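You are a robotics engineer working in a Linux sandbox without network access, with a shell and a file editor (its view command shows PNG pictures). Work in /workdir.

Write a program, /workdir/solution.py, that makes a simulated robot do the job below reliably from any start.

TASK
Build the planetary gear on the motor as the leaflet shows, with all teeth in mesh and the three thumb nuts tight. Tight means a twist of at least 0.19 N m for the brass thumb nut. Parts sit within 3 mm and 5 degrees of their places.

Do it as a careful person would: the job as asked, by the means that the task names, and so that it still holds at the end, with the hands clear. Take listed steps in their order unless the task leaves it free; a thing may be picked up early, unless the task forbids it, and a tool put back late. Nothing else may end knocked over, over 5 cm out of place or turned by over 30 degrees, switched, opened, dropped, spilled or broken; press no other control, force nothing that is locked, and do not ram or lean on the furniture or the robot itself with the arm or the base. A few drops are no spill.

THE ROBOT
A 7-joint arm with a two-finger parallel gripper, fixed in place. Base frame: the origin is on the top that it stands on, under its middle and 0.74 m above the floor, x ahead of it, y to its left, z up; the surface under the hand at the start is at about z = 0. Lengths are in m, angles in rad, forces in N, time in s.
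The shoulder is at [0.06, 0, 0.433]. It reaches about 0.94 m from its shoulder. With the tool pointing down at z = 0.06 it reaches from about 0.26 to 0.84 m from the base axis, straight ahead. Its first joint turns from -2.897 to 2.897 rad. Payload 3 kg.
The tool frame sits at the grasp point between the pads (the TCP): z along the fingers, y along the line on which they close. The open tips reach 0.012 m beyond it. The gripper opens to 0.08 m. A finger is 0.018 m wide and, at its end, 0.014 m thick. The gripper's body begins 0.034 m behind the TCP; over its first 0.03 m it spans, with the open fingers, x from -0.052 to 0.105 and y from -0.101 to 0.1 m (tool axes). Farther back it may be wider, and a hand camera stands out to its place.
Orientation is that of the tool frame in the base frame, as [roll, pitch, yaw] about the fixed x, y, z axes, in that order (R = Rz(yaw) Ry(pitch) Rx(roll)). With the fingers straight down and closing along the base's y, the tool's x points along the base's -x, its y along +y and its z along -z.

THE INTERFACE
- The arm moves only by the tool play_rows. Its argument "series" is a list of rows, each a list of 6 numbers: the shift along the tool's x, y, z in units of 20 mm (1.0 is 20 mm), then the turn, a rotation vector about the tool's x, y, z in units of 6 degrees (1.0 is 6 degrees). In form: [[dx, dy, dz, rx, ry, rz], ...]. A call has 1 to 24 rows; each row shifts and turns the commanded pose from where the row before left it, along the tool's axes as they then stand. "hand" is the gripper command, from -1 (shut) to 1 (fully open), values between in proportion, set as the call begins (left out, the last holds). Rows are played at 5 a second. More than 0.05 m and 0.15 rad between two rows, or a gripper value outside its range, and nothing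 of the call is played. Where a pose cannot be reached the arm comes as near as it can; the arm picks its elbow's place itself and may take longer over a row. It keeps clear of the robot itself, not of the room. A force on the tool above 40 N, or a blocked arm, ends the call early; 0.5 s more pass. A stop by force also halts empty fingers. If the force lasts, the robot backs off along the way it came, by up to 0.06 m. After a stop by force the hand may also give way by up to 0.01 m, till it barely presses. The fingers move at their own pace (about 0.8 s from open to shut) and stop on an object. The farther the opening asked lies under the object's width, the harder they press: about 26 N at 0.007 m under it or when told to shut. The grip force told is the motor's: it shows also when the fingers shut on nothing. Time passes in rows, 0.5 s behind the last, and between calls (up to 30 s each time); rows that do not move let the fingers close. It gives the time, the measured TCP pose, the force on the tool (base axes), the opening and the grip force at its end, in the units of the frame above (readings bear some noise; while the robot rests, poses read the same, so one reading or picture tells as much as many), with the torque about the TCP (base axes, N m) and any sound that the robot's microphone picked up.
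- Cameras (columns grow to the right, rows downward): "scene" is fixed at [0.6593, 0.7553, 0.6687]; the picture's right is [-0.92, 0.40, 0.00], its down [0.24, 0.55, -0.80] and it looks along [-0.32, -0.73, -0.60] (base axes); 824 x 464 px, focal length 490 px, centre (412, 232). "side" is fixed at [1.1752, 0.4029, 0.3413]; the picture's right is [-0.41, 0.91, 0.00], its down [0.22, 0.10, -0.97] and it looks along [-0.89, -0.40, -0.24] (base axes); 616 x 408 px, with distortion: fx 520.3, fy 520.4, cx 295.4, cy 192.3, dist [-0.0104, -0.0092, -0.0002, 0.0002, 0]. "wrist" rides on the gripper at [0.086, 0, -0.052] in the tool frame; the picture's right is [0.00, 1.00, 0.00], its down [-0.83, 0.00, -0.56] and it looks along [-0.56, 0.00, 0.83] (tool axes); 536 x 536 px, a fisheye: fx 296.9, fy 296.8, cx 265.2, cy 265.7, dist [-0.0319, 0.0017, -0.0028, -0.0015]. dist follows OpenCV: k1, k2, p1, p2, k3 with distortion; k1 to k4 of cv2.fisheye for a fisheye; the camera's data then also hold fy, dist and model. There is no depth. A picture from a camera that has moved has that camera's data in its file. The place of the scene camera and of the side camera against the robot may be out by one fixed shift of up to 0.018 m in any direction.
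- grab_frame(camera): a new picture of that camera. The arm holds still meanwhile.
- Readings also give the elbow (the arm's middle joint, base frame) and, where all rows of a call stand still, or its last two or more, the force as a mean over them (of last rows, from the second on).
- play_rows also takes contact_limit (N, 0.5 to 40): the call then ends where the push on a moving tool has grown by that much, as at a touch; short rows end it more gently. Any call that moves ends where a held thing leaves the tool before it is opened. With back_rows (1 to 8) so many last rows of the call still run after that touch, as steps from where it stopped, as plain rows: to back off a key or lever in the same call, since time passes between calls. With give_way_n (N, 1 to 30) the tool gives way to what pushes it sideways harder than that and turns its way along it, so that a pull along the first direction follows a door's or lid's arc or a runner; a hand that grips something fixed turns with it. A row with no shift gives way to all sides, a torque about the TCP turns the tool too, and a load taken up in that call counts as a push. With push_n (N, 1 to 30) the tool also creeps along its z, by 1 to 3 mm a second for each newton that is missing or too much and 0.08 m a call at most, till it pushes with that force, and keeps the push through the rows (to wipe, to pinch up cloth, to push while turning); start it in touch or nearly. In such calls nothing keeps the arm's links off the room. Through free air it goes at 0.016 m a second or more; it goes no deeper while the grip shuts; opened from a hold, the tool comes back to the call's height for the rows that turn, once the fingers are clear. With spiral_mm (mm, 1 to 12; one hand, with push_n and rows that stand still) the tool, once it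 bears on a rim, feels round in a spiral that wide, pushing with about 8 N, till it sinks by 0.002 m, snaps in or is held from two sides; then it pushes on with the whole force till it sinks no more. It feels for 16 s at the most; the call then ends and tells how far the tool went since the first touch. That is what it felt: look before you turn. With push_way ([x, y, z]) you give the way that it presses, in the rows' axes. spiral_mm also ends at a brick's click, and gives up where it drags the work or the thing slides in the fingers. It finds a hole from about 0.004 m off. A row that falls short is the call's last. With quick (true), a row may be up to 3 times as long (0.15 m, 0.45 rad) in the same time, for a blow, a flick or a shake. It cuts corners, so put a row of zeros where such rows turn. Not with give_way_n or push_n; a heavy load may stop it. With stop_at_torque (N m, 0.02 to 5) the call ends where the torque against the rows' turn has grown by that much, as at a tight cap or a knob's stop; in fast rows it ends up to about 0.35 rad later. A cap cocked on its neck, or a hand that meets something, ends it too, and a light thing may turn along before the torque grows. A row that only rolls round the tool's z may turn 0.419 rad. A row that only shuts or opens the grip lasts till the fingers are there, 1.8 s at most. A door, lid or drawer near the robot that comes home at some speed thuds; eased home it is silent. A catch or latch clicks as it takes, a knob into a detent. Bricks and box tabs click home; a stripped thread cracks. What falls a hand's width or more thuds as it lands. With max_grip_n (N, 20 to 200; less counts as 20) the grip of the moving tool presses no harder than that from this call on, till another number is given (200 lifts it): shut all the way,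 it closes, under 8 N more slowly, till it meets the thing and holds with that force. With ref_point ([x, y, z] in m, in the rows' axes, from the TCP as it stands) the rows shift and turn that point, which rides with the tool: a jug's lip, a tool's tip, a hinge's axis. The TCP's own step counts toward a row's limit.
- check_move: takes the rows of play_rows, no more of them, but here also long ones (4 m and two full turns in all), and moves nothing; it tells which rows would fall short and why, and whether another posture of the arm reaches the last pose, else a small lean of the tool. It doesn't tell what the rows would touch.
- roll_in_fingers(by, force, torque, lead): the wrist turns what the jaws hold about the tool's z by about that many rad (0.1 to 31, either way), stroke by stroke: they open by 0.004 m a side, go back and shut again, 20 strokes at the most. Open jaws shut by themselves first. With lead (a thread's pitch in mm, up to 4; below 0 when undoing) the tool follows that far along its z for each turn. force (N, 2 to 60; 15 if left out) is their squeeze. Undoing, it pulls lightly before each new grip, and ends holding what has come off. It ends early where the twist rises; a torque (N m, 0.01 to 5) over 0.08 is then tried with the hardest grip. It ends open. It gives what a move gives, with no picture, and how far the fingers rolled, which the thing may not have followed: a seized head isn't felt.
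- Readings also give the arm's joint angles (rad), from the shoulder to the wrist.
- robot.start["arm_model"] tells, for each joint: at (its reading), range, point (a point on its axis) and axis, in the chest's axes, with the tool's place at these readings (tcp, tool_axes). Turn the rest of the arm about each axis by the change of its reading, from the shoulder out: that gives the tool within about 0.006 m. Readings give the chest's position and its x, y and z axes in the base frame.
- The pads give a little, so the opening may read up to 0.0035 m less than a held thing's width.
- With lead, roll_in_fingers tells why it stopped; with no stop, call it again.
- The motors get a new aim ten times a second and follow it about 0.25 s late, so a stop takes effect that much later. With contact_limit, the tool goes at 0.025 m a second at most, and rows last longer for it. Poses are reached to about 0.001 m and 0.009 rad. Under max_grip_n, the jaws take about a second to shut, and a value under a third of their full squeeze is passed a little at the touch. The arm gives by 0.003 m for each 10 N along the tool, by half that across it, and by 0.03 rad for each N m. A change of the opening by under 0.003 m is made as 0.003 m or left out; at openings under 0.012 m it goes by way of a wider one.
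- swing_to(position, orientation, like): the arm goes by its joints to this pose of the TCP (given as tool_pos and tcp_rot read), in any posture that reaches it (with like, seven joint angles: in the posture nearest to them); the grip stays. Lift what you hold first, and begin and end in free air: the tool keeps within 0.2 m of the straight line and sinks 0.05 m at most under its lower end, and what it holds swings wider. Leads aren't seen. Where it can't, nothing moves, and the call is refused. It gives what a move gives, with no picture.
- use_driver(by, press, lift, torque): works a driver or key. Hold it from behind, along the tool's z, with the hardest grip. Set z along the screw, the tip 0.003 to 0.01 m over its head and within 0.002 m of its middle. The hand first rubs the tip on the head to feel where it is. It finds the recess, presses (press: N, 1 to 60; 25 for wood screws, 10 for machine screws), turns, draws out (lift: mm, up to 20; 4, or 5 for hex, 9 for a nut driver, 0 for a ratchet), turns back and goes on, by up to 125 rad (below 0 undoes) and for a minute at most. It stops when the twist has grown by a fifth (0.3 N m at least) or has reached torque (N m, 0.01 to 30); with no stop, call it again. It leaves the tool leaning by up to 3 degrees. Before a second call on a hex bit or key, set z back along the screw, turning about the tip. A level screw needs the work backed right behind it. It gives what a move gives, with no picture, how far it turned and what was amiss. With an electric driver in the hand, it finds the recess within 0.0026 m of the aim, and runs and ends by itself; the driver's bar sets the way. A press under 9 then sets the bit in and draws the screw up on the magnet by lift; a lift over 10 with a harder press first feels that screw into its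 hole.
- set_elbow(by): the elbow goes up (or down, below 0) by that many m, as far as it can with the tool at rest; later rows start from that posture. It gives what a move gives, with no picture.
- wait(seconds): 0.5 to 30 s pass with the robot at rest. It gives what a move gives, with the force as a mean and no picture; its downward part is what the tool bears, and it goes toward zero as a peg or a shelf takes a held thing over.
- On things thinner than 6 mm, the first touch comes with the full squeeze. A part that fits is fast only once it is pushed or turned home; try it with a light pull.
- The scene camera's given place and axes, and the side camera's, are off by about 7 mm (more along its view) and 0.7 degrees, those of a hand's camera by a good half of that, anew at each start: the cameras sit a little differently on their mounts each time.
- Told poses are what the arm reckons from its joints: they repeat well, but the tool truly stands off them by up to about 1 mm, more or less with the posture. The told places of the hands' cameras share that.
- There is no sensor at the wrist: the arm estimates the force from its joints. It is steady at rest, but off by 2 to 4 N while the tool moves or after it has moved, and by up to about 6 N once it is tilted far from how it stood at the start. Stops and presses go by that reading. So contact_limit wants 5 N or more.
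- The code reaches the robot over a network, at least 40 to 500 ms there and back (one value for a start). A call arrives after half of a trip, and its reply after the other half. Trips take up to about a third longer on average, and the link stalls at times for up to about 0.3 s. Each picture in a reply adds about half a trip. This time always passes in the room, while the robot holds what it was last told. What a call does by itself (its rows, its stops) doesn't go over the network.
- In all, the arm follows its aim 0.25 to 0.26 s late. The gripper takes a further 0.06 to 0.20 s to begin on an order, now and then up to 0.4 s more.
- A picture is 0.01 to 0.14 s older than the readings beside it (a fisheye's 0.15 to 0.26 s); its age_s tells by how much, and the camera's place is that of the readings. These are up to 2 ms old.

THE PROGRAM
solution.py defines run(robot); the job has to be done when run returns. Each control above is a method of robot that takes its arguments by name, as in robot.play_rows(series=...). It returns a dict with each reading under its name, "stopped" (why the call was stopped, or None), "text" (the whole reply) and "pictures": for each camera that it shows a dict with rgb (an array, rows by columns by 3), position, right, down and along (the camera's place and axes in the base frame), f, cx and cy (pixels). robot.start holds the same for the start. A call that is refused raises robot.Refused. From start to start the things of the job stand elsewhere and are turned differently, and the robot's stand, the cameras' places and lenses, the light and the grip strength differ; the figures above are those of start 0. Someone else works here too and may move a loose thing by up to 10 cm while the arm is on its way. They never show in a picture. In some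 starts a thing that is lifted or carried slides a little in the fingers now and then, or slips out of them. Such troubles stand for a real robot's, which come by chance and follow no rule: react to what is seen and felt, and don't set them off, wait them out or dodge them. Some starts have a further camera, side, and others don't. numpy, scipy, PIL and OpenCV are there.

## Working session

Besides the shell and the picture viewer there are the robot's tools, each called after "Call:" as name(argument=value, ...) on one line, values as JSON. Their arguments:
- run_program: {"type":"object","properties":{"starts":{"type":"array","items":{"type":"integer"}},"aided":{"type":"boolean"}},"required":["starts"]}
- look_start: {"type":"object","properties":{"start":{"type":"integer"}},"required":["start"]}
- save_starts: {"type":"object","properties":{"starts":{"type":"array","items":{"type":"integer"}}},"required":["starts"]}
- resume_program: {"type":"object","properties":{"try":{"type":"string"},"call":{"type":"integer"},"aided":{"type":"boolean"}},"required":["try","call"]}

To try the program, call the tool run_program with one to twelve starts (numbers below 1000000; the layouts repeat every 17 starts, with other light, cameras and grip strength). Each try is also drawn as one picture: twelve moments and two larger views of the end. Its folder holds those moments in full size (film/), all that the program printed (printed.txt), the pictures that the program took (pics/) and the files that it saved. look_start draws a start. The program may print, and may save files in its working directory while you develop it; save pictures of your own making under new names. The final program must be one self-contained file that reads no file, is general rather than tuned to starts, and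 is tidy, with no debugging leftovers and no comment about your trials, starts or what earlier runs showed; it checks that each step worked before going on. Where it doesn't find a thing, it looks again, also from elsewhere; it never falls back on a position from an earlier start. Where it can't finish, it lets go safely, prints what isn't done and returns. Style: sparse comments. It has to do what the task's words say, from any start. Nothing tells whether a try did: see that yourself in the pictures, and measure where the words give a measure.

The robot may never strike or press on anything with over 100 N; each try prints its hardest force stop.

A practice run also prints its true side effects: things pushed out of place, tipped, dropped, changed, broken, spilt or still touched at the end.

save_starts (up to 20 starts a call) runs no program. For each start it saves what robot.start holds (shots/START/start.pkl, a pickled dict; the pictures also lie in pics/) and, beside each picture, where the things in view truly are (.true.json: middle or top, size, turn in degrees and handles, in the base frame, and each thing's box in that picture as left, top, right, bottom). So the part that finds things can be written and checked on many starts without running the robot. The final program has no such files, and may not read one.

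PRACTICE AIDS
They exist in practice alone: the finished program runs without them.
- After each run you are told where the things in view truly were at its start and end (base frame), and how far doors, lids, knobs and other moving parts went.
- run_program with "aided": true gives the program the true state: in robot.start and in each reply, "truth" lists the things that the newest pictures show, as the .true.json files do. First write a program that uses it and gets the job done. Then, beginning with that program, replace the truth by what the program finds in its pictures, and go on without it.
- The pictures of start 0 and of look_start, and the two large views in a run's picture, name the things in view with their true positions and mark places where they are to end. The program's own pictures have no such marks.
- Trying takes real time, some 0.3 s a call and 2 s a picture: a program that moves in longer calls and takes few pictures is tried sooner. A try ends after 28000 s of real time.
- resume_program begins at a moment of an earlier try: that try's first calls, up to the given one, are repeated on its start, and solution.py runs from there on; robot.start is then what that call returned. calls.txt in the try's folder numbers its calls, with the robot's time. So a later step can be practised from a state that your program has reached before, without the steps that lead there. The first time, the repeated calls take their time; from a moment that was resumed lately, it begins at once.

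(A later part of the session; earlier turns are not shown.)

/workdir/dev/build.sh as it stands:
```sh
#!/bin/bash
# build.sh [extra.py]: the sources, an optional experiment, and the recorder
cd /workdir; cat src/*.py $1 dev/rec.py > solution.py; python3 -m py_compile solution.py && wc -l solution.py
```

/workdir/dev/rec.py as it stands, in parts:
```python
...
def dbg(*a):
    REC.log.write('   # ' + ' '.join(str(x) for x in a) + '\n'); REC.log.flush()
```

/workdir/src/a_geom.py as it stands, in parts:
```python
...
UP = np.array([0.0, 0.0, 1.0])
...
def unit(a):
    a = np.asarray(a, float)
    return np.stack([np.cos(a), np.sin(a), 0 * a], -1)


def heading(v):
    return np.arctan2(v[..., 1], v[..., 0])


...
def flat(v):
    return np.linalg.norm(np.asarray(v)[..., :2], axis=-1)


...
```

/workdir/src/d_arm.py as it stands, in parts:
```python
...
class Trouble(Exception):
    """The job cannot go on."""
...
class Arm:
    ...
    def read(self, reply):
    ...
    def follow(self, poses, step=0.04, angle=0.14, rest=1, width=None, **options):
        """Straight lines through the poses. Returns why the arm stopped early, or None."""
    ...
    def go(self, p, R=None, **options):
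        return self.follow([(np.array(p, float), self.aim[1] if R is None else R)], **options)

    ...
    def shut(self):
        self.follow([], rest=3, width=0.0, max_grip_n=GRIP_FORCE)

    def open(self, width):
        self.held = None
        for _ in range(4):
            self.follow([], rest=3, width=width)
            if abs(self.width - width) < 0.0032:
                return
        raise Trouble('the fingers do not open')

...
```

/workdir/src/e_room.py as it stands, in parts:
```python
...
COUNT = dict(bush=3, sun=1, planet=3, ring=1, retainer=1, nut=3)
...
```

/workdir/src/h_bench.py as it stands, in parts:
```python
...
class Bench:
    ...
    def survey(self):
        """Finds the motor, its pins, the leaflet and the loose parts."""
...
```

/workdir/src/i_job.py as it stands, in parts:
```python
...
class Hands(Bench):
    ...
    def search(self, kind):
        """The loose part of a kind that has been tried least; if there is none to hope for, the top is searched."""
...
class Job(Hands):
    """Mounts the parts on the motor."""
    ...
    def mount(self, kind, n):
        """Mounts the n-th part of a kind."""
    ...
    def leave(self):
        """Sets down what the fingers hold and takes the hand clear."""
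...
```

View /workdir/runs/027_start237/film.png

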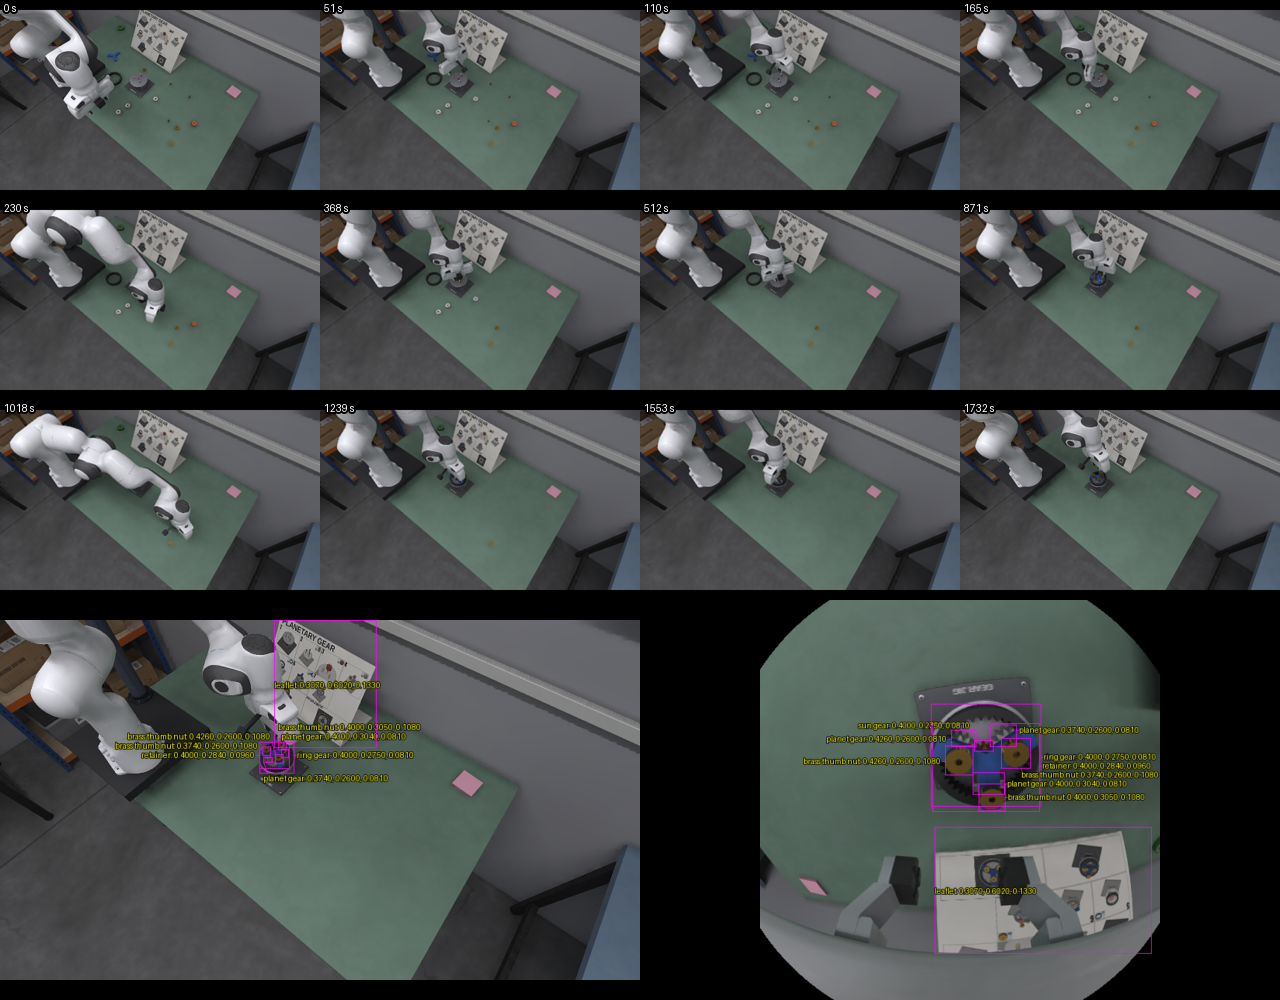

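```bash
cd /workdir/dev; for s in 216 219 237 236; do echo "-- $s"; grep "tighten>roll" ../runs/027_start$s/log.txt | grep roll_ | sed -E 's/.* w0\.[0-9]+ g[0-9.]+//' | cut -c1-330; done; tail -5 ../runs/027_start216/calls.txt | cut -c1-200; grep -n "roll_in" ../runs/027_start216/calls.txt | tail -2 | cut -c1-400
```

```text
-- 216
  {'fingers rolled': 2.007, 'strokes': 2}
 the twist at the wrist rose to the torque asked for {'fingers rolled': 1.03, 'strokes': 4}
 the twist at the wrist rose to the torque asked for {'fingers rolled': 0.035, 'strokes': 2}
 the twist at the wrist rose to the torque asked for {'fingers rolled': 0.297, 'strokes': 2}
-- 219
 the twist at the wrist rose to the torque asked for {'fingers rolled': 0.035, 'strokes': 2}
 the twist at the wrist rose to the torque asked for {'fingers rolled': 0.314, 'strokes': 2}
 the twist at the wrist rose to the torque asked for {'fingers rolled': 0.035, 'strokes': 2}
-- 237
 the twist at the wrist rose to the torque asked for {'fingers rolled': 0.384, 'strokes': 2}
 the twist at the wrist rose to the torque asked for {'fingers rolled': 0.541, 'strokes': 2}
 the twist at the wrist rose to the torque asked for {'fingers rolled': 0.367, 'strokes': 2}
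-- 236
 the twist at the wrist rose to the torque asked for {'fingers rolled': 0.035, 'strokes': 2}
 the twist at the wrist rose to the torque asked for {'fingers rolled': 0.0, 'strokes': 2}
 the twist at the wrist rose to the torque asked for {'fingers rolled': 0.017, 'strokes': 2}
770 1822.6 s play_rows
771 1824.2 s play_rows
772 1825.3 s play_rows
773 1825.5 s grab_frame
774 1827.6 s play_rows
668:668 1616.5 s roll_in_fingers
768:768 1819.7 s roll_in_fingers
```

```bash
cd /workdir/dev; for s in 210 220 235; do echo "--- $s"; python3 brief.py 27_$s | grep -v "^|new" | grep "slip\|REF\|SHORT\|measured"; done; grep REFUSED ../runs/027_start210/log.txt | cut -c1-300
```

```text
--- 210
==(334) nut 0 i0.72 G338(-0.4,2.2,0) b0.99 SHORT:takeB@179,213,42 i0.75 G354(0,0,-4) b0.91 g0.85 
==(536) nut 2 i0.75 G540(-0.4,-2.2,0) b0.96 SHORT:takeB@178,213,42 i0.80 G556(-0.5,2.2,0) b0.98 i0.78 G572(-0.5,-2.2,0) b0.99 g0.96 REF i0.78 G603(0,0,-5) b0.98 g0.97
--- 220
==(147) sun 0 i1.00 G151(-0.5,0,5) b0.97 g0.70 |slipped [ 0.647 0.132 0.154 2.209 -0.315 -0.16| |new sun [0.648 0.121] 26| i1.00 G172(0,0,-5) b0.99 g0.93 |twist 0| 
==(288) ring 0 i0.94 G296(0,0,-4) b0.77 g0.60 |slipped [ 0.278 0.250 0.172 -0.635 -0.000 -0.0| |new ring [0.280 0.160] 19| i0.96 G335(0,0,-4) b0.66 g0.53 |twist 0| 
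--- 235
==(159) planet 0 i1.00 G167(0,0,3) b0.99 g0.98 |slipped [ 0.445 -0.152 0.141 -1.833 -0.004 0.0| |measured planet [-0.323 -0.111 1.323] 0.231| i1.00 G201(0,0,-3) b1.00 g0.93 |twist 0| 
592 swing_to mount>fetch>set_down>travel>cross>swing REFUSED it found no way there; nothing moved
```

```bash
cd /workdir; cat src/a_geom.py src/b_colour.py src/b_edges.py src/c_motor.py
```

```text
"""Builds the planetary gear on the motor: bushes, sun, planets, ring, retainer, thumb nuts."""
import copy
import itertools

import cv2
import numpy as np
from scipy.optimize import minimize
from scipy.spatial.transform import Rotation

TAU = 2 * np.pi
UP = np.array([0.0, 0.0, 1.0])
CAMERA_PLACE = np.array([0.0864, 0.0, -0.0523])
CAMERA_AXES = np.array([[0, 1, 0], [-0.82658, 0, -0.56282], [-0.56282, 0, 0.82658]]).T


def turn(v):
    return Rotation.from_rotvec(v).as_matrix()


def rotvec(R):
    return Rotation.from_matrix(R).as_rotvec()


def unit(a):
    a = np.asarray(a, float)
    return np.stack([np.cos(a), np.sin(a), 0 * a], -1)


def heading(v):
    return np.arctan2(v[..., 1], v[..., 0])


def wrap(a, period=TAU):
    return (a + period / 2) % period - period / 2


def flat(v):
    return np.linalg.norm(np.asarray(v)[..., :2], axis=-1)


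def at(p, z):
    return np.array([p[0], p[1], z])


def ramp(v, a, b):
    return np.clip((v - a) / (b - a), 0, 1)


def down(yaw):
    """Fingers straight down, with the camera's side of the hand towards yaw."""
    c, s = np.cos(yaw), np.sin(yaw)
    return np.array([[c, s, 0], [s, -c, 0], [0, 0, -1.0]])


class Cam:
    def __init__(self, pic):
        self.rgb = pic['rgb']
        self.p = np.array(pic['position'], float)
        u, _, v = np.linalg.svd(np.array([pic['right'], pic['down'], pic['along']], float).T)
        self.R = u @ v
        self.f = np.array([pic['f'], pic.get('fy', pic['f'])])
        self.c = np.array([pic['cx'], pic['cy']])
        self.fisheye = pic.get('model') == 'fisheye'
        self.k = np.array(pic.get('dist', [0] * 5), float)
        self.tool = None

    def prepare(self, top):
        gain = np.ones(3) if top is None else np.array([85, 105, 93]) / top
        self.img = np.minimum(self.rgb * gain, 255 * gain.min()).astype(np.float32)
        self.chroma = self.img @ np.float32([-0.7, 1, -0.3])

    def mounted(self, mount, shift=0.0):
        """This wrist picture with the camera's true seat on the hand: a shift and a turn in its own axes."""
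        p, R = self.tool
        cam = copy.copy(self)
        cam.p = p + R @ (CAMERA_PLACE + CAMERA_AXES @ mount[:3]) + shift
        cam.R = R @ CAMERA_AXES @ turn(mount[3:])
        return cam

    def proj(self, P):
        Q = (np.asarray(P, float) - self.p) @ self.R
        k = self.k
        if self.fisheye:
            r = flat(Q) + 1e-12
            t = np.arctan2(r, Q[..., 2])
            t2 = np.minimum(t * t, 2.0)
            gain = t * (1 + t2 * (k[0] + t2 * (k[1] + t2 * (k[2] + t2 * k[3])))) / r
        else:
            z = np.maximum(Q[..., 2], 1e-3)
            r2 = np.minimum((flat(Q) / z) ** 2, 1.5)
            gain = (1 + r2 * (k[0] + r2 * (k[1] + r2 * k[4]))) / z
        return Q[..., :2] * gain[..., None] * self.f + self.c

    def sample(self, image, P, outside=0, how=cv2.INTER_LINEAR):
        uv = np.clip(self.proj(P), -99, 9999).astype(np.float32)
        return cv2.remap(image, uv[..., 0], uv[..., 1], how, borderValue=outside)


def hoops(radius, heights, n=20):
    return np.vstack([radius * unit(np.arange(n) * TAU / n) + z * UP for z in heights])


def plane(centre, z, half, res):
    """Points of a level square, as a picture with x to the right and y upward."""
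    a = np.arange(-int(half / res), int(half / res) + 1) * res
    x, y = np.meshgrid(centre[0] + a, centre[1] - a)
    return np.stack([x, y, np.full_like(x, z)], -1)


# Colours are judged against the green top, which every camera sees.
def tints(image):
    f = np.log(np.maximum(image, 0) + 4)
    return f[..., 0] - f[..., 1], f[..., 2] - f[..., 1], f.mean(-1)


def top_colour(rgb):
    f = cv2.GaussianBlur(rgb.astype(np.float32), (0, 0), 1.5)[::3, ::3]
    a, b, _ = tints(f)
    green = (abs(0.4 * a + 0.6 * b + 0.16) < 0.05) & (abs(a - b) < 0.35) & (f[..., 1] > 40)
    return (np.median(f[green], axis=0), green.mean()) if green.any() else (None, 0.0)


def greenness(image):
    a, b, _ = tints(image)
    return ramp(np.hypot(a + 0.2, b + 0.115), 0.15, 0.07)


def greyness(image):
    a, b, _ = tints(image)
    return (1 - greenness(image)) * ramp(abs(a - b), 0.3, 0.15)


def edges(cam, image, P, T, reach, rising=False):
    """Seeks an edge across each model point: its pixel, the normal there and its strength."""
    uv = cam.proj(P)
    t = cam.proj(P + T * 1e-4) - uv
    t /= flat(t)[:, None] + 1e-12
    n = np.c_[-t[:, 1], t[:, 0]]
    s = np.arange(-reach - 1.25, reach + 1.26, 0.25)
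    profile = 0
    for k in (-0.8, 0, 0.8):
        g = (uv[:, None] + n[:, None] * s[None, :, None] + t[:, None] * k).astype(np.float32)
        profile = profile + cv2.remap(image, g[..., 0], g[..., 1], cv2.INTER_CUBIC) / 3
    slope, s = profile[:, 6:] - profile[:, :-6], s[3:-3]
    if not rising:
        slope = np.linalg.norm(slope, axis=2)
    peak = (slope[:, 1:-1] >= slope[:, 2:]) & (slope[:, 1:-1] > slope[:, :-2])
    score = np.where(peak, slope[:, 1:-1] * np.exp(-0.5 * (s[1:-1] / reach) ** 2), -1)
    i, j = np.arange(len(P)), np.argmax(score, 1) + 1
    a, b, c = slope[i, j - 1], slope[i, j], slope[i, j + 1]
    offset = s[j] + 0.25 * np.clip(0.5 * (a - c) / (a - 2 * b + c - 1e-9), -1, 1)
    return uv + n * offset[:, None], n, np.where(score.max(1) > 0, b, 0)


def crosses(A, B, low, high):
    """Whether the segments from A to B pass through a box."""
    t0, t1 = (np.array(low) - A) / (B - A + 1e-12), (np.array(high) - A) / (B - A + 1e-12)
    return np.maximum(np.minimum(t0, t1).max(-1), 0) < np.minimum(np.maximum(t0, t1).min(-1), 1)


def in_sight(cam, P):
    uv = cam.proj(P)
    seen = ((uv > 6) & (uv < np.array(cam.rgb.shape[1::-1]) - 6)).all(-1)
    if cam.tool is None:
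        return seen
    seen &= (flat(uv - cam.c) < 285) & (uv[..., 1] < 470 - ((uv[..., 0] - cam.c[0]) / 265) ** 2 * 70)
    p, R = cam.tool
    A, B, w = (cam.p - p) @ R, (P - p) @ R, cam.width / 2
    for side in ([1, 1, 1], [1, -1, 1]):
        seen &= ~crosses(A * side, B * side, (-0.0105, w - 0.001, -0.012), (0.0105, w + 0.016, 0.013))
        seen &= ~crosses(A * side, B * side, (-0.012, w + 0.007, -0.04), (0.012, w + 0.03, -0.005))
    return seen


def fit(model, x0, sigma, reaches):
    """Fits model(x), a list of (camera, points, tangents, outline mask, sight mask), to the pictures' edges.
    Outline points are sought as the border of the green top. Returns x and the share of points that agree."""
    x0, sigma = np.array(x0, float), np.array(sigma, float)
    x = x0
    for reach in reaches:
        found, total = [], 0
        for cam, P, T, outline, seen in model(x):
            uv, n, strength = edges(cam, cam.img, P, T, reach)
            good = strength > 8
            if outline.any():
                uv[outline], _, rise = edges(cam, cam.chroma, P[outline], T[outline], reach, rising=True)
                good[outline] = rise > 3.5
            seen = seen & in_sight(cam, P)
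            found.append((good & seen, uv, n))
            total += seen.sum()

        def residual(x):
            return np.concatenate([((m[0].proj(m[1]) - uv) * n).sum(1)[ok] for m, (ok, uv, n) in zip(model(x), found)])

        for _ in range(3):
            r = residual(x)
            J = np.array([(residual(x + d) - r) / 1e-3 for d in np.diag(sigma) * 1e-3]).T
            w = 1 / (1 + (r / max(0.4, reach / 4)) ** 2)
            x = x - sigma * np.linalg.solve(J.T @ (J * w[:, None]) + np.eye(len(x)), J.T @ (w * r) + (x - x0) / sigma)
    return x, (abs(residual(x)) < 0.8).sum() / max(total, 20)


DECK, DISC, BASE, BASE_TOP = 0.072, 0.05966, 0.0748, 0.0072
PIN_CIRCLE, PIN_TOP = 0.030, 0.1083


def spot_motor(cam, around=(0.3, 0.1), half=0.8):
    """The motor's middle and its base plate's turn, with a score: a pale disc over a dark square, amid green."""
    res = 0.004
    soft = cv2.GaussianBlur(cam.img, (0, 0), 1.0)
    green, grey, light = greenness(soft), greyness(soft), soft.mean(2)
    low, high = plane(around, BASE_TOP, half, res), plane(around, DECK, half, res)
    k = plane((0, 0), 0, 0.125, res)
    r = flat(k)

    def mean(image, P, mask):
        return cv2.filter2D(cam.sample(image, P), -1, (mask / mask.sum()).astype(np.float32))

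    dark = grey * ramp(light, 106, 76)
    pale = grey * ramp(light, 51, 81)
    disc = mean(pale, high, r < DISC - 0.004) - 0.5 * mean(pale, high, abs(r - DISC - 0.01) < 0.005)
    best = (-1.0, None, 0.0)
    for yaw in np.arange(0, TAU / 4, TAU / 72):
        out = np.maximum(abs(k @ unit(yaw)), abs(k @ unit(yaw + TAU / 4))) - BASE
        score = np.cbrt(disc * mean(dark, low, abs(out + 0.009) < 0.006) * mean(green, low, abs(out - 0.009) < 0.006))
        i = np.unravel_index(np.argmax(score), score.shape)
        if score[i] > best[0]:
            best = (score[i], at(low[i], 0.0), yaw)
    return best


def posts(cam, feet, radius, heights):
    """Both side lines of upright cylinders, as points and tangents."""
    P, T = [], []
    for foot in feet:
        across = unit(heading(cam.p - foot) + TAU / 4)
        for side in (1, -1):
            P.append(foot + side * radius * across + np.outer(heights, UP))
            T.append(np.outer(0 * heights + side, UP))
    return np.vstack(P), np.vstack(T)


def motor_edges(cam, centre, yaw, pin_angle=None):
    centre = at(centre, 0.0)
    a = np.arange(90) * TAU / 90
    rim = centre + DISC * unit(a) + DECK * UP
    P, T, seen = [rim], [unit(a + TAU / 4)], [((cam.p - rim) * unit(a)).sum(1) < 0]
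    for side in yaw + np.arange(4) * TAU / 4:
        facing = (cam.p - centre) @ unit(side) > BASE
        line = centre + BASE * unit(side) + np.outer(np.linspace(-0.066, 0.066, 24), unit(side + TAU / 4))
        line[:, 2] = 0.0 if facing else BASE_TOP
        clear = True
        for z, radius in ((0.1, 0.058), (DECK, 0.063), (0.06, 0.063), (0.035, 0.05)):
            clear &= flat(cam.p + (line - cam.p) * (z - cam.p[2]) / (line[0, 2] - cam.p[2]) - centre) > radius
        P, T, seen = P + [line], T + [unit(np.full(24, side + TAU / 4))], seen + [clear]
    outline = np.ones(186, bool)
    if pin_angle is not None:
        feet = centre + PIN_CIRCLE * unit(pin_angle + np.arange(3) * TAU / 3)
        sides, along = posts(cam, feet, 0.00293, np.linspace(0.078, 0.106, 12))
        P, T, seen = P + [sides], T + [along], seen + [flat(sides - cam.p) > 0.03]
        outline = np.r_[outline, np.zeros(len(sides), bool)]
    return cam, np.vstack(P), np.vstack(T), outline, np.concatenate(seen)


def spot_pins(cams, centre):
    """The direction of a pin: the turn at which the pins' sides lie on the strongest edges."""
    angles = np.arange(0, TAU / 3, TAU / 360)
    score = np.zeros(len(angles))
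    for cam in cams:
        grey = cv2.GaussianBlur(np.log(cam.img.mean(2) + 10), (0, 0), 0.8)
        slope = np.minimum(np.hypot(cv2.Sobel(grey, -1, 1, 0), cv2.Sobel(grey, -1, 0, 1)), 0.6)
        for i, a in enumerate(angles):
            P, _ = posts(cam, centre + PIN_CIRCLE * unit(a + np.arange(3) * TAU / 3), 0.0029, np.linspace(0.076, 0.104, 15))
            score[i] += cam.sample(slope, P[None]).mean()
    return angles[np.argmax(score)]


def calibrate(cams, centre, yaw, pin_angle, mount, reaches):
    """Fits the motor's place and the camera's seat on the hand to several wrist pictures."""
    def model(x):
        return [motor_edges(cam.mounted(x[4:]), x[:2], x[2], None if pin_angle is None else x[3]) for cam in cams]

    sigma = np.r_[0.01, 0.01, 0.1, 0.05, [0.005] * 3, [0.01] * 3]
    x, share = fit(model, np.r_[centre[:2], yaw, pin_angle or 0.0, mount], sigma, reaches)
    return at(x, 0.0), x[2], None if pin_angle is None else x[3], x[4:], share
```

```bash
cd /workdir; cat src/e_room.py src/f_parts.py; cat dev/names.py
```

```text
HEIGHT = dict(bush=0.019, sun=0.018, planet=0.018, ring=0.018, retainer=0.010, nut=0.014, collar=0.004)
RADIUS = dict(bush=0.006, sun=0.0173, planet=0.0173, ring=0.056, retainer=0.056, nut=0.0125, collar=0.0075)
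COUNT = dict(bush=3, sun=1, planet=3, ring=1, retainer=1, nut=3)
SMALL = ('bush', 'sun', 'planet', 'nut')
ROUND = ('bush', 'nut', 'collar')
STAND = np.array([-0.21, -0.135, 0.06]), np.array([0.14, 0.21, 0.10])
LEAFLET_HALF, LEAFLET_TOP, LEAFLET_LEAN = 0.21, 0.265, 0.468


class Part:
    def __init__(self, kind, p, yaw=None, weight=1.0):
        self.kind, self.p, self.yaw, self.weight = kind, at(p, 0.0), yaw, weight
        self.tilt, self.slack, self.tries, self.failed = 0.0, 0.0, 0, set()


def box_gap(P, low, high):
    out = np.maximum(low - P, P - high)
    return np.linalg.norm(np.maximum(out, 0), axis=-1) + np.minimum(out.max(-1), 0)


def drum_gap(P, centre, radius, top):
    a, b = flat(P - centre) - radius, P[..., 2] - top
    return np.hypot(np.maximum(a, 0), np.maximum(b, 0)) + np.minimum(np.maximum(a, b), 0)


def spot_leaflet(cams, around):
    """The middle of the leaflet's lower edge and the way it leans, with a score."""
    res = 0.004
    P = plane(around, 0.0, 0.7, res)
    paper, green, views = np.zeros((3,) + P.shape[:2], np.float32)
    for cam in cams:
        soft = cv2.GaussianBlur(cam.img, (0, 0), 1.0)
        seen = in_sight(cam, P)
        paper += seen * cam.sample(greyness(soft) * ramp(soft.mean(2), 90, 130), P)
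        green += seen * cam.sample(greenness(soft), P)
        views += seen
    both = np.dstack([paper, green]) / np.maximum(views, 1)[..., None]
    n, span = len(P) // 2, int(2 * LEAFLET_HALF / res)
    best = (-1.0, None, 0.0)
    for back in np.radians(np.arange(0, 360, 1.5)):
        M = cv2.getRotationMatrix2D((n, n), -np.degrees(back), 1)
        turned = cv2.warpAffine(both, M, both.shape[:2])
        edge = np.roll(turned[..., 0], -1, 1) * np.roll(turned[..., 1], 1, 1)
        score = 2 * cv2.blur(edge, (1, span)) - 1.5 * cv2.blur(edge, (1, span * 3 // 2))
        _, value, _, (j, i) = cv2.minMaxLoc(score[n - 70:n + 71, n + 20:n + 100])
        if value > best[0]:
            best = (value, at(around, 0) + res * ((j + 18) * unit(back) + (70 - i) * unit(back + TAU / 4)), back)
    return best


class Room:
    """What stands on the top, and how far points are from it."""

    def __init__(self, motor, motor_yaw, leaflet, leaflet_back):
        self.motor, self.motor_axes = motor, turn(motor_yaw * UP)
        self.leaflet, self.leaflet_axes = leaflet, turn(leaflet_back * UP)
        self.parts = []

    def leaflet_gap(self, P):
        Q = (P - self.leaflet) @ self.leaflet_axes
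        front = Q[..., 2] * np.sin(LEAFLET_LEAN) - Q[..., 0] * np.cos(LEAFLET_LEAN)
        sheet = np.maximum(np.maximum(front, abs(Q[..., 1]) - LEAFLET_HALF - 0.01), Q[..., 2] - LEAFLET_TOP)
        return np.minimum(sheet, 0.2 - Q[..., 0])

    def motor_gap(self, P):
        base = box_gap((P - self.motor) @ self.motor_axes, np.array([-BASE, -BASE, -1]), np.array([BASE, BASE, 0.01]))
        return np.minimum.reduce([base, drum_gap(P, self.motor, 0.06, 0.101), drum_gap(P, self.motor, 0.043, 0.117)])

    def stand_gap(self, P):
        return np.minimum(box_gap(P, *STAND), drum_gap(P, np.array([-0.035, 0.035, 0]), 0.125, 0.1))

    def hides(self, cam, P):
        """Whether the motor, the leaflet or the robot's stand lies before or at these points."""
        hidden = np.zeros(P.shape[:-1], bool)
        for z in (0.0, 0.02, 0.045, 0.07, 0.1):
            Q = P + (cam.p - P) * (np.maximum(z - P[..., 2], 0) / (cam.p[2] - P[..., 2]))[..., None]
            hidden |= (self.motor_gap(Q) < 0.002) | (self.leaflet_gap(Q) < 0.004) | (self.stand_gap(Q) < 0.004)
        return hidden


def kind_of(pixels, width, length, hollow):
    a, b, light = (np.median(v) for v in tints(pixels))
    if b - a > 0.25:
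        return 'retainer' if 0.075 < width < 0.115 and length < 0.135 else None
    if width > 0.095:
        return 'ring' if hollow and length < 0.15 and light < np.log(100) and abs(a - b) < 0.25 else None
    if width > 0.044 or length > width + 0.036 or length < 0.009:
        return None
    if a > 0.33:
        return 'sun' if width > 0.026 and b < -0.2 else None
    if a - b > 0.2 or light > np.log(150) and width < 0.029:
        return 'bush' if width < 0.0205 else 'nut' if width < 0.034 else None
    return 'planet' if width > 0.028 and np.percentile(pixels.mean(1), 80) > 95 else None


def spot_parts(cam, room, around, half, lost=None):
    """The loose parts in one picture: patches amid the green, told apart by size and colour.
    A small part of the lost kind may lie on its side, and is then hard to tell."""
    res = 0.002 if half > 0.2 else 0.001
    P = plane(around, 0.009, half, res)
    coarse = P[1::3, 1::3]
    seen = in_sight(cam, coarse) & ~room.hides(cam, coarse) & (flat(coarse - cam.p) < 1.9 * cam.p[2])
    seen = cv2.resize(seen.astype(np.uint8), P.shape[:2], interpolation=cv2.INTER_NEAREST) > 0
    image = cam.sample(cv2.GaussianBlur(cam.img, (0, 0), 0.7), P)
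    a, b, _ = tints(image)
    green = greenness(image)
    other = seen & (green < 0.4)
    parts = []
    for mask in (other, other & (a - b > 0.2), other & (a - b < 0.2)):
        count, labels, boxes, _ = cv2.connectedComponentsWithStats(mask.astype(np.uint8))
        for k in range(1, count):
            left, top, wide, high, area = boxes[k]
            if area * res ** 2 < 7e-5 or max(wide, high) * res > 0.16:
                continue
            i, j = np.nonzero(labels[top:top + high, left:left + wide] == k)
            i, j = i + top, j + left
            hull = cv2.convexHull(np.c_[j, i].astype(np.int32))
            width, length = sorted((np.array(cv2.minAreaRect(hull)[1]) + 0.5) * res)
            m = cv2.moments(hull)
            middle = np.array([m['m10'], m['m01']]) / max(m['m00'], 1e-9)
            spokes = hull[:, 0] - middle
            rim = np.int32(middle + spokes * (1 + 0.006 / res / (flat(spokes)[:, None] + 1e-6)) + 0.5)
            if m['m00'] < 1 or rim.min() < 0 or rim.max() >= len(P):
                continue
            kind = kind_of(image[i, j], width, length, area < 0.7 * m['m00'])
            amid = (green * seen)[rim[:, 1], rim[:, 0]].mean()
            p = P[0, 0] + res * np.array([middle[0], -middle[1], 0])
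            weight = amid ** 3 / np.linalg.norm(cam.p - p) ** 2
            if lost in SMALL and kind in (None, 'bush', 'nut') and width > 0.01 and length < 0.06 and weight > 7:
                kind = lost
            if kind and amid > 0.55 and all(flat(p - s.p) > RADIUS[s.kind] or s.kind == 'ring' != kind for s in parts):
                parts.append(Part(kind, p, weight=weight))
    return parts


def gone(cam, room, part):
    """Whether the picture shows bare top where a part was."""
    radius = dict(ring=0.051, retainer=0.008).get(part.kind, 0.6 * RADIUS[part.kind])
    P = (part.p + HEIGHT[part.kind] / 2 * UP + radius * unit(np.arange(16) * TAU / 16))[None]
    if not in_sight(cam, P).all() or room.hides(cam, P).any() or flat(cam.p - part.p) > 1.5 * cam.p[2]:
        return False
    return greenness(cam.sample(cv2.GaussianBlur(cam.img, (0, 0), 0.7), P)).mean() > 0.9


def merged(sightings):
    """One part for each place where several pictures agree, the best supported first."""
    groups = []
    for part in sorted(sightings, key=lambda s: -s.weight):
        group = next((g for g in groups if flat(g[0].p - part.p) < 0.018), None)
        groups.append([part]) if group is None else group.append(part)
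    parts = []
    for group in groups:
        kind = max(COUNT, key=lambda k: sum(s.weight for s in group if s.kind == k))
        weights = np.array([s.weight * (s.kind == kind) for s in group])
        parts.append(Part(kind, weights @ [s.p for s in group] / weights.sum(), weight=weights.sum()))
    return sorted(parts, key=lambda s: -s.weight)


# Outlines of the parts in mm, anticlockwise. A tooth, an arm or the sun's flat lies along x.
def circle(r):
    return r * unit(np.arange(96) * TAU / 96)[:, :2]


def star(half, n):
    z = np.array([(x, -y) for x, y in half] + half[::-1]) @ [1, 1j]
    z = np.outer(np.exp(1j * TAU * np.arange(n) / n), z).ravel()
    return np.c_[z.real, z.imag]


def traced(loop, step):
    """Points (m) and tangents along a closed outline, without its corners."""
    loop = np.vstack([loop, loop[:1]])
    s = np.r_[0, np.cumsum(flat(np.diff(loop, axis=0)))]
    u = np.linspace(0, s[-1], max(24, int(s[-1] / step)), endpoint=False)
    before, here, after = (np.c_[np.interp(v % s[-1], s, loop[:, 0]), np.interp(v % s[-1], s, loop[:, 1]), 0 * v]
                           for v in (u - 0.4, u, u + 0.4))
    smooth = flat(after - before) > 0.76
    return here[smooth] / 1000, (after - before)[smooth] / flat(after - before)[smooth, None]


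GEAR = star([(11.6, 3.05), (11.85, 2.0), (13.7, 2.2), (15, 1.8), (16.3, 1.15), (17.25, 0.45)], 12)
LOOPS = dict(
    bush=[circle(5.9), circle(3.45)[::-1]],
    nut=[circle(12.35), circle(3.2)[::-1]],
    collar=[circle(7.45), circle(3.2)[::-1]],
    sun=[GEAR],
    planet=[GEAR, circle(6.2)[::-1]],
    ring=[circle(56), star([(47.75, 3.78), (46.63, 2.87), (45.01, 1.83), (42.79, 0.83)], 36)[::-1]],
    retainer=[star([(6.36, 11), (52, 11), (54.8, 9.8), (56, 7)], 3)]
    + [circle(3.35)[::-1] + 30 * unit(a)[:2] for a in np.arange(3) * TAU / 3])
RIMS = {kind: [traced(loop, 0.7 if RADIUS[kind] < 0.03 else 1.2) for loop in loops] for kind, loops in LOOPS.items()}
SUN_BORE = traced(np.minimum(circle(4.05), [3.0, 9]), 0.5)
PERIOD = dict(bush=TAU / 24, nut=TAU / 24, sun=TAU / 12, planet=TAU / 12, ring=TAU / 36, retainer=TAU / 3)


def attitude(x):
    """A part's pose x is the middle of its top face, its yaw and its tilt about the base's x and y."""
    return turn([x[4], x[5], 0]) @ turn(x[3] * UP)


def part_edges(kind, cam, x, foot):
    A = attitude(x)
    P, T = (np.vstack(v) for v in zip(*RIMS[kind]))
    seen = np.ones(len(P), bool)
    if foot and kind not in ('sun', 'planet'):
        low, along = RIMS[kind][0]
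        sight = cam.p - x[:3] - low @ A.T
        facing = (np.cross(along, UP) @ A.T * sight).sum(1) > 0.3 * np.linalg.norm(sight, axis=1)
        P, T, seen = np.vstack([P, low - HEIGHT[kind] * UP]), np.vstack([T, along]), np.r_[seen, facing]
    return cam, x[:3] + P @ A.T, T @ A.T, np.zeros(len(P), bool), seen


def edge_maps(cam, centre, z, half, res):
    """Edge strength on a level plane for eight directions of the edge."""
    P = plane(centre, z, half, res)
    image = cv2.GaussianBlur(np.sqrt(cam.sample(cam.img, P)), (0, 0), 0.0003 / res)
    gx, gy = cv2.Sobel(image, -1, 1, 0), -cv2.Sobel(image, -1, 0, 1)
    across = np.array([np.linalg.norm(gy * np.cos(a) - gx * np.sin(a), axis=2) for a in np.arange(8) * TAU / 16])
    across = np.maximum(across - np.roll(across, 4, 0), 0) * in_sight(cam, P)
    return across / (across + 0.004 / res * 0.5)


def rim_scores(maps, P, T, yaw, res, shifts):
    A, n = turn(yaw * UP), maps.shape[1] // 2
    j, i = np.rint(P @ A.T / res).astype(int)[:, :2].T
    bins = np.rint(heading(T @ A.T) / (TAU / 16)).astype(int) % 8
    return sum(maps[b, n - y - shifts:n - y + shifts + 1, n + x - shifts:n + x + shifts + 1]
               for b, x, y in zip(bins, j, i)) / len(P)


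def locate(kind, cam, guess, z, search=0.006):
    """The pose of a level part near a guess, and the share of its outline that shows."""
    res = 0.0003 if RADIUS[kind] < 0.03 else 0.0005
    shifts = int(search / res)
    maps = edge_maps(cam, guess, z, RADIUS[kind] + search + 0.003, res)
    P, T = (np.vstack(v) for v in zip(*RIMS[kind]))
    best = (-1.0, None)
    for yaw in [0.0] if kind in ROUND else np.arange(0, PERIOD[kind], 0.0007 / RADIUS[kind]):
        _, value, _, (j, i) = cv2.minMaxLoc(rim_scores(maps, P, T, yaw, res, shifts))
        if value > best[0]:
            best = (value, [guess[0] + (j - shifts) * res, guess[1] - (i - shifts) * res, z, yaw, 0, 0])
    return fit_part(kind, [cam], best[1])


def agreement(kind, cam, x):
    """How well the outline of a part at x lies on the picture's edges."""
    _, P, T, _, seen = part_edges(kind, cam, x, True)
    seen &= in_sight(cam, P)
    uv, _, strength = edges(cam, cam.img, P, T, 2.0)
    return (np.exp(-flat(uv - cam.proj(P)) ** 2) * ramp(strength, 4, 16))[seen].sum() / max(seen.sum(), 20)


def fit_part(kind, cams, x, shift=0.002, rise=1e-6, tilt=1e-6, reaches=(2.5, 1.5)):
    spin = 1e-6 if kind in ROUND else 0.05
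    return fit(lambda x: [part_edges(kind, cam, x, tilt > 1e-3) for cam in cams], x,
               [shift, shift, rise, spin, tilt, tilt], reaches)


def flat_side(cams, x):
    """The sun's yaw, turned by whole teeth so that the flat of its bore lies along x, and how clear the choice is."""
    res, yaws = 0.0001, x[3] + np.arange(12) * TAU / 12
    maps = [edge_maps(cam, x, x[2], 0.006, res) for cam in cams]
    scores = np.array([sum(rim_scores(m, *SUN_BORE, yaw, res, 2).max() for m in maps) for yaw in yaws])
    second, first = np.sort(scores)[-2:]
    return yaws[np.argmax(scores)], 1 - second / first


def drum(kind):
    """Points round a small part, from its middle. A nut's collar points down."""
    half = HEIGHT[kind] / 2
    if kind == 'nut':
        return np.vstack([hoops(RADIUS[kind], (half, HEIGHT['collar'] - half)), hoops(RADIUS['collar'], [-half])])
    return hoops(RADIUS[kind], (half, -half))


def on_side(kind, cams, room, p):
    """If the outline near p is that of a part on its side rather than upright: its middle and the way its top faces."""
    P, patches = plane(p, 0.009, 0.06, 0.0005), []
    for cam in cams:
        other = greenness(cam.sample(cv2.GaussianBlur(cam.img, (0, 0), 0.7), P)) < 0.4
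        _, labels = cv2.connectedComponents((other & in_sight(cam, P) & ~room.hides(cam, P)).astype(np.uint8))
        near = labels[(labels > 0) & (flat(P - p) < 0.015)]
        if len(near) > 100:
            patches.append((cam.p, cv2.convexHull(np.float32(P[labels == np.bincount(near).argmax(), :2] * 1000))))
    body = drum(kind)

    def misfit(x, tilt):
        Q = body @ turn(tilt * unit(x[2] / 10 + TAU / 4)).T
        Q += at(p[:2] + x[:2] / 1000, -Q[:, 2].min())
        total = 0.0
        for eye, patch in patches:
            hull = cv2.convexHull(np.float32((eye + (Q - eye) * (0.009 - eye[2]) / (Q[:, 2:] - eye[2]))[:, :2] * 1000))
            both = cv2.intersectConvexConvex(hull, patch)[0]
            total += both / (cv2.contourArea(hull) + cv2.contourArea(patch) - both)
        return 1 - total / max(len(patches), 1)

    def best(tilt, starts):
        return min((minimize(misfit, [0, 0, a], (tilt,), 'Nelder-Mead', options=dict(
            initial_simplex=[0, 0, a] + 3 * np.eye(4, 3), xatol=0.05, fatol=0.002)) for a in starts), key=lambda found: found.fun)

    upright, lying = best(0.0, [0]), best(TAU / 4, np.arange(0, 60, 8))
    dbg('side', kind, len(patches), round(upright.fun, 2), round(lying.fun, 2), lying.x)
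    if lying.fun < min(upright.fun - 0.03, 0.3):
        return at(p[:2] + lying.x[:2] / 1000, 0.0), lying.x[2] / 10
    return None
import ast,builtins,sys
t=ast.parse(open('/workdir/solution.py').read())
defined=set(dir(builtins))
for n in ast.walk(t):
    if isinstance(n,(ast.FunctionDef,ast.ClassDef)): defined.add(n.name)
    elif isinstance(n,ast.arg): defined.add(n.arg)
    elif isinstance(n,ast.Name) and isinstance(n.ctx,ast.Store): defined.add(n.id)
    elif isinstance(n,ast.alias): defined.add(n.asname or n.name)
    elif isinstance(n,ast.ExceptHandler) and n.name: defined.add(n.name)
used={n.id for n in ast.walk(t) if isinstance(n,ast.Name) and isinstance(n.ctx,ast.Load)}
attrs={n.attr for n in ast.walk(t) if isinstance(n,ast.Attribute)}
print('undefined',used-defined)
print('unused',{n.name for n in ast.walk(t) if isinstance(n,(ast.FunctionDef,ast.ClassDef)) and n.name not in used|attrs and not n.name.startswith('__')}|{x.id for n in t.body if isinstance(n,ast.Assign) for g in n.targets for x in ast.walk(g) if isinstance(x,ast.Name) and x.id not in used})
```

```bash
cd /workdir; cat > dev/e7.py <<'EOF'


CASES = [('bush', 1, 1.0), ('bush', 0, 0.75), ('sun', 0, 1.0), ('sun', 0, 0.6), ('planet', 1, 1.0), ('planet', 0, 0.8),
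         ('planet', 2, 0.6), ('ring', 0, 1.0), ('ring', 0, 0.8), ('retainer', 0, 1.0), ('nut', 0, 1.0), ('nut', 0, 0.75)]


def run(robot):
    import os, re
    job = Job(robot); arm = job.arm
    job.survey()
    case = CASES[int(np.argmin([flat(job.centre - np.array([*c, 0])) for c in CENTRES]))]
    dbg('case', case)
    bring = job.bring

    def dropping(p, yaw):
        job.bring = bring
        if not bring(p, yaw):
            return False
        away = unit(heading(p - job.centre + 1e-6 * unit(0)) + 0.4)
        arm.go(arm.aim[0] + 0.11 * (1 - case[2]) * away, step=0.01)
        arm.follow([], rest=3, width=arm.width + 0.01)
        arm.go(arm.aim[0] + 0.004 * UP)
        arm.shut()
        dbg('still held')
        return True

    try:
        for kind in COUNT:
            for n in range(COUNT[kind]):
                dbg('=====', kind, n)
                if (kind, n) == case[:2]:
                    job.bring = dropping
                job.mount(kind, n)
                if (kind, n) == case[:2]:
                    raise Trouble('recovered')
    except Trouble as e:
        print(case, e)
    job.leave()
EOF
python3 - <<'EOF'
import glob,re
seen={}
for d in sorted(glob.glob('/workdir/runs/02[47]_*')):
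    s=int(d.split('start')[1]); t=open(d+'/log.txt').read()
    m=re.search(r'# close \d+ \[\s*(-?[\d.]+)\s+(-?[\d.]+)',t)
    seen[s%17]=(float(m[1]),float(m[2]))
print(sorted(seen.items()))
L=[1,2,3,4,5,7,8,9,10,11,14,15]
open('/workdir/dev/e7.py','a').write('\n\nCENTRES = %r\n'%[seen[l] for l in L])
print([238+l for l in L])
EOF
dev/build.sh dev/e7.py
```

```text
[(0, (0.4068, 0.018)), (1, (0.3716, 0.2653)), (2, (0.3712, 0.3358)), (3, (0.2298, 0.4065)), (4, (0.4425, 0.1942)), (5, (0.229, 0.4066)), (6, (0.3714, 0.2652)), (7, (0.4064, 0.3004)), (8, (0.4063, 0.4422)), (9, (0.4003, -0.025)), (10, (0.3998, 0.2748)), (11, (0.4418, 0.1945)), (12, (0.1752, 0.4501)), (13, (0.0884, 0.4776)), (14, (0.4502, -0.1753)), (15, (0.4064, 0.2297)), (16, (0.4002, 0.2752))]
[239, 240, 241, 242, 243, 245, 246, 247, 248, 249, 252, 253]
1717 solution.py
```

```bash
cd /workdir; sed -i '$d' dev/e7.py; echo "CENTRES = [(0.4068,0.018),(0.3716,0.2653),(0.3712,0.3358),(0.2298,0.4065),(0.4425,0.1942),(0.4064,0.3004),(0.4063,0.4422),(0.4003,-0.025),(0.3998,0.2748),(0.1752,0.4501),(0.0884,0.4776),(0.4502,-0.1753)]" >> dev/e7.py; dev/build.sh dev/e7.py
```

```text
1717 solution.py
```

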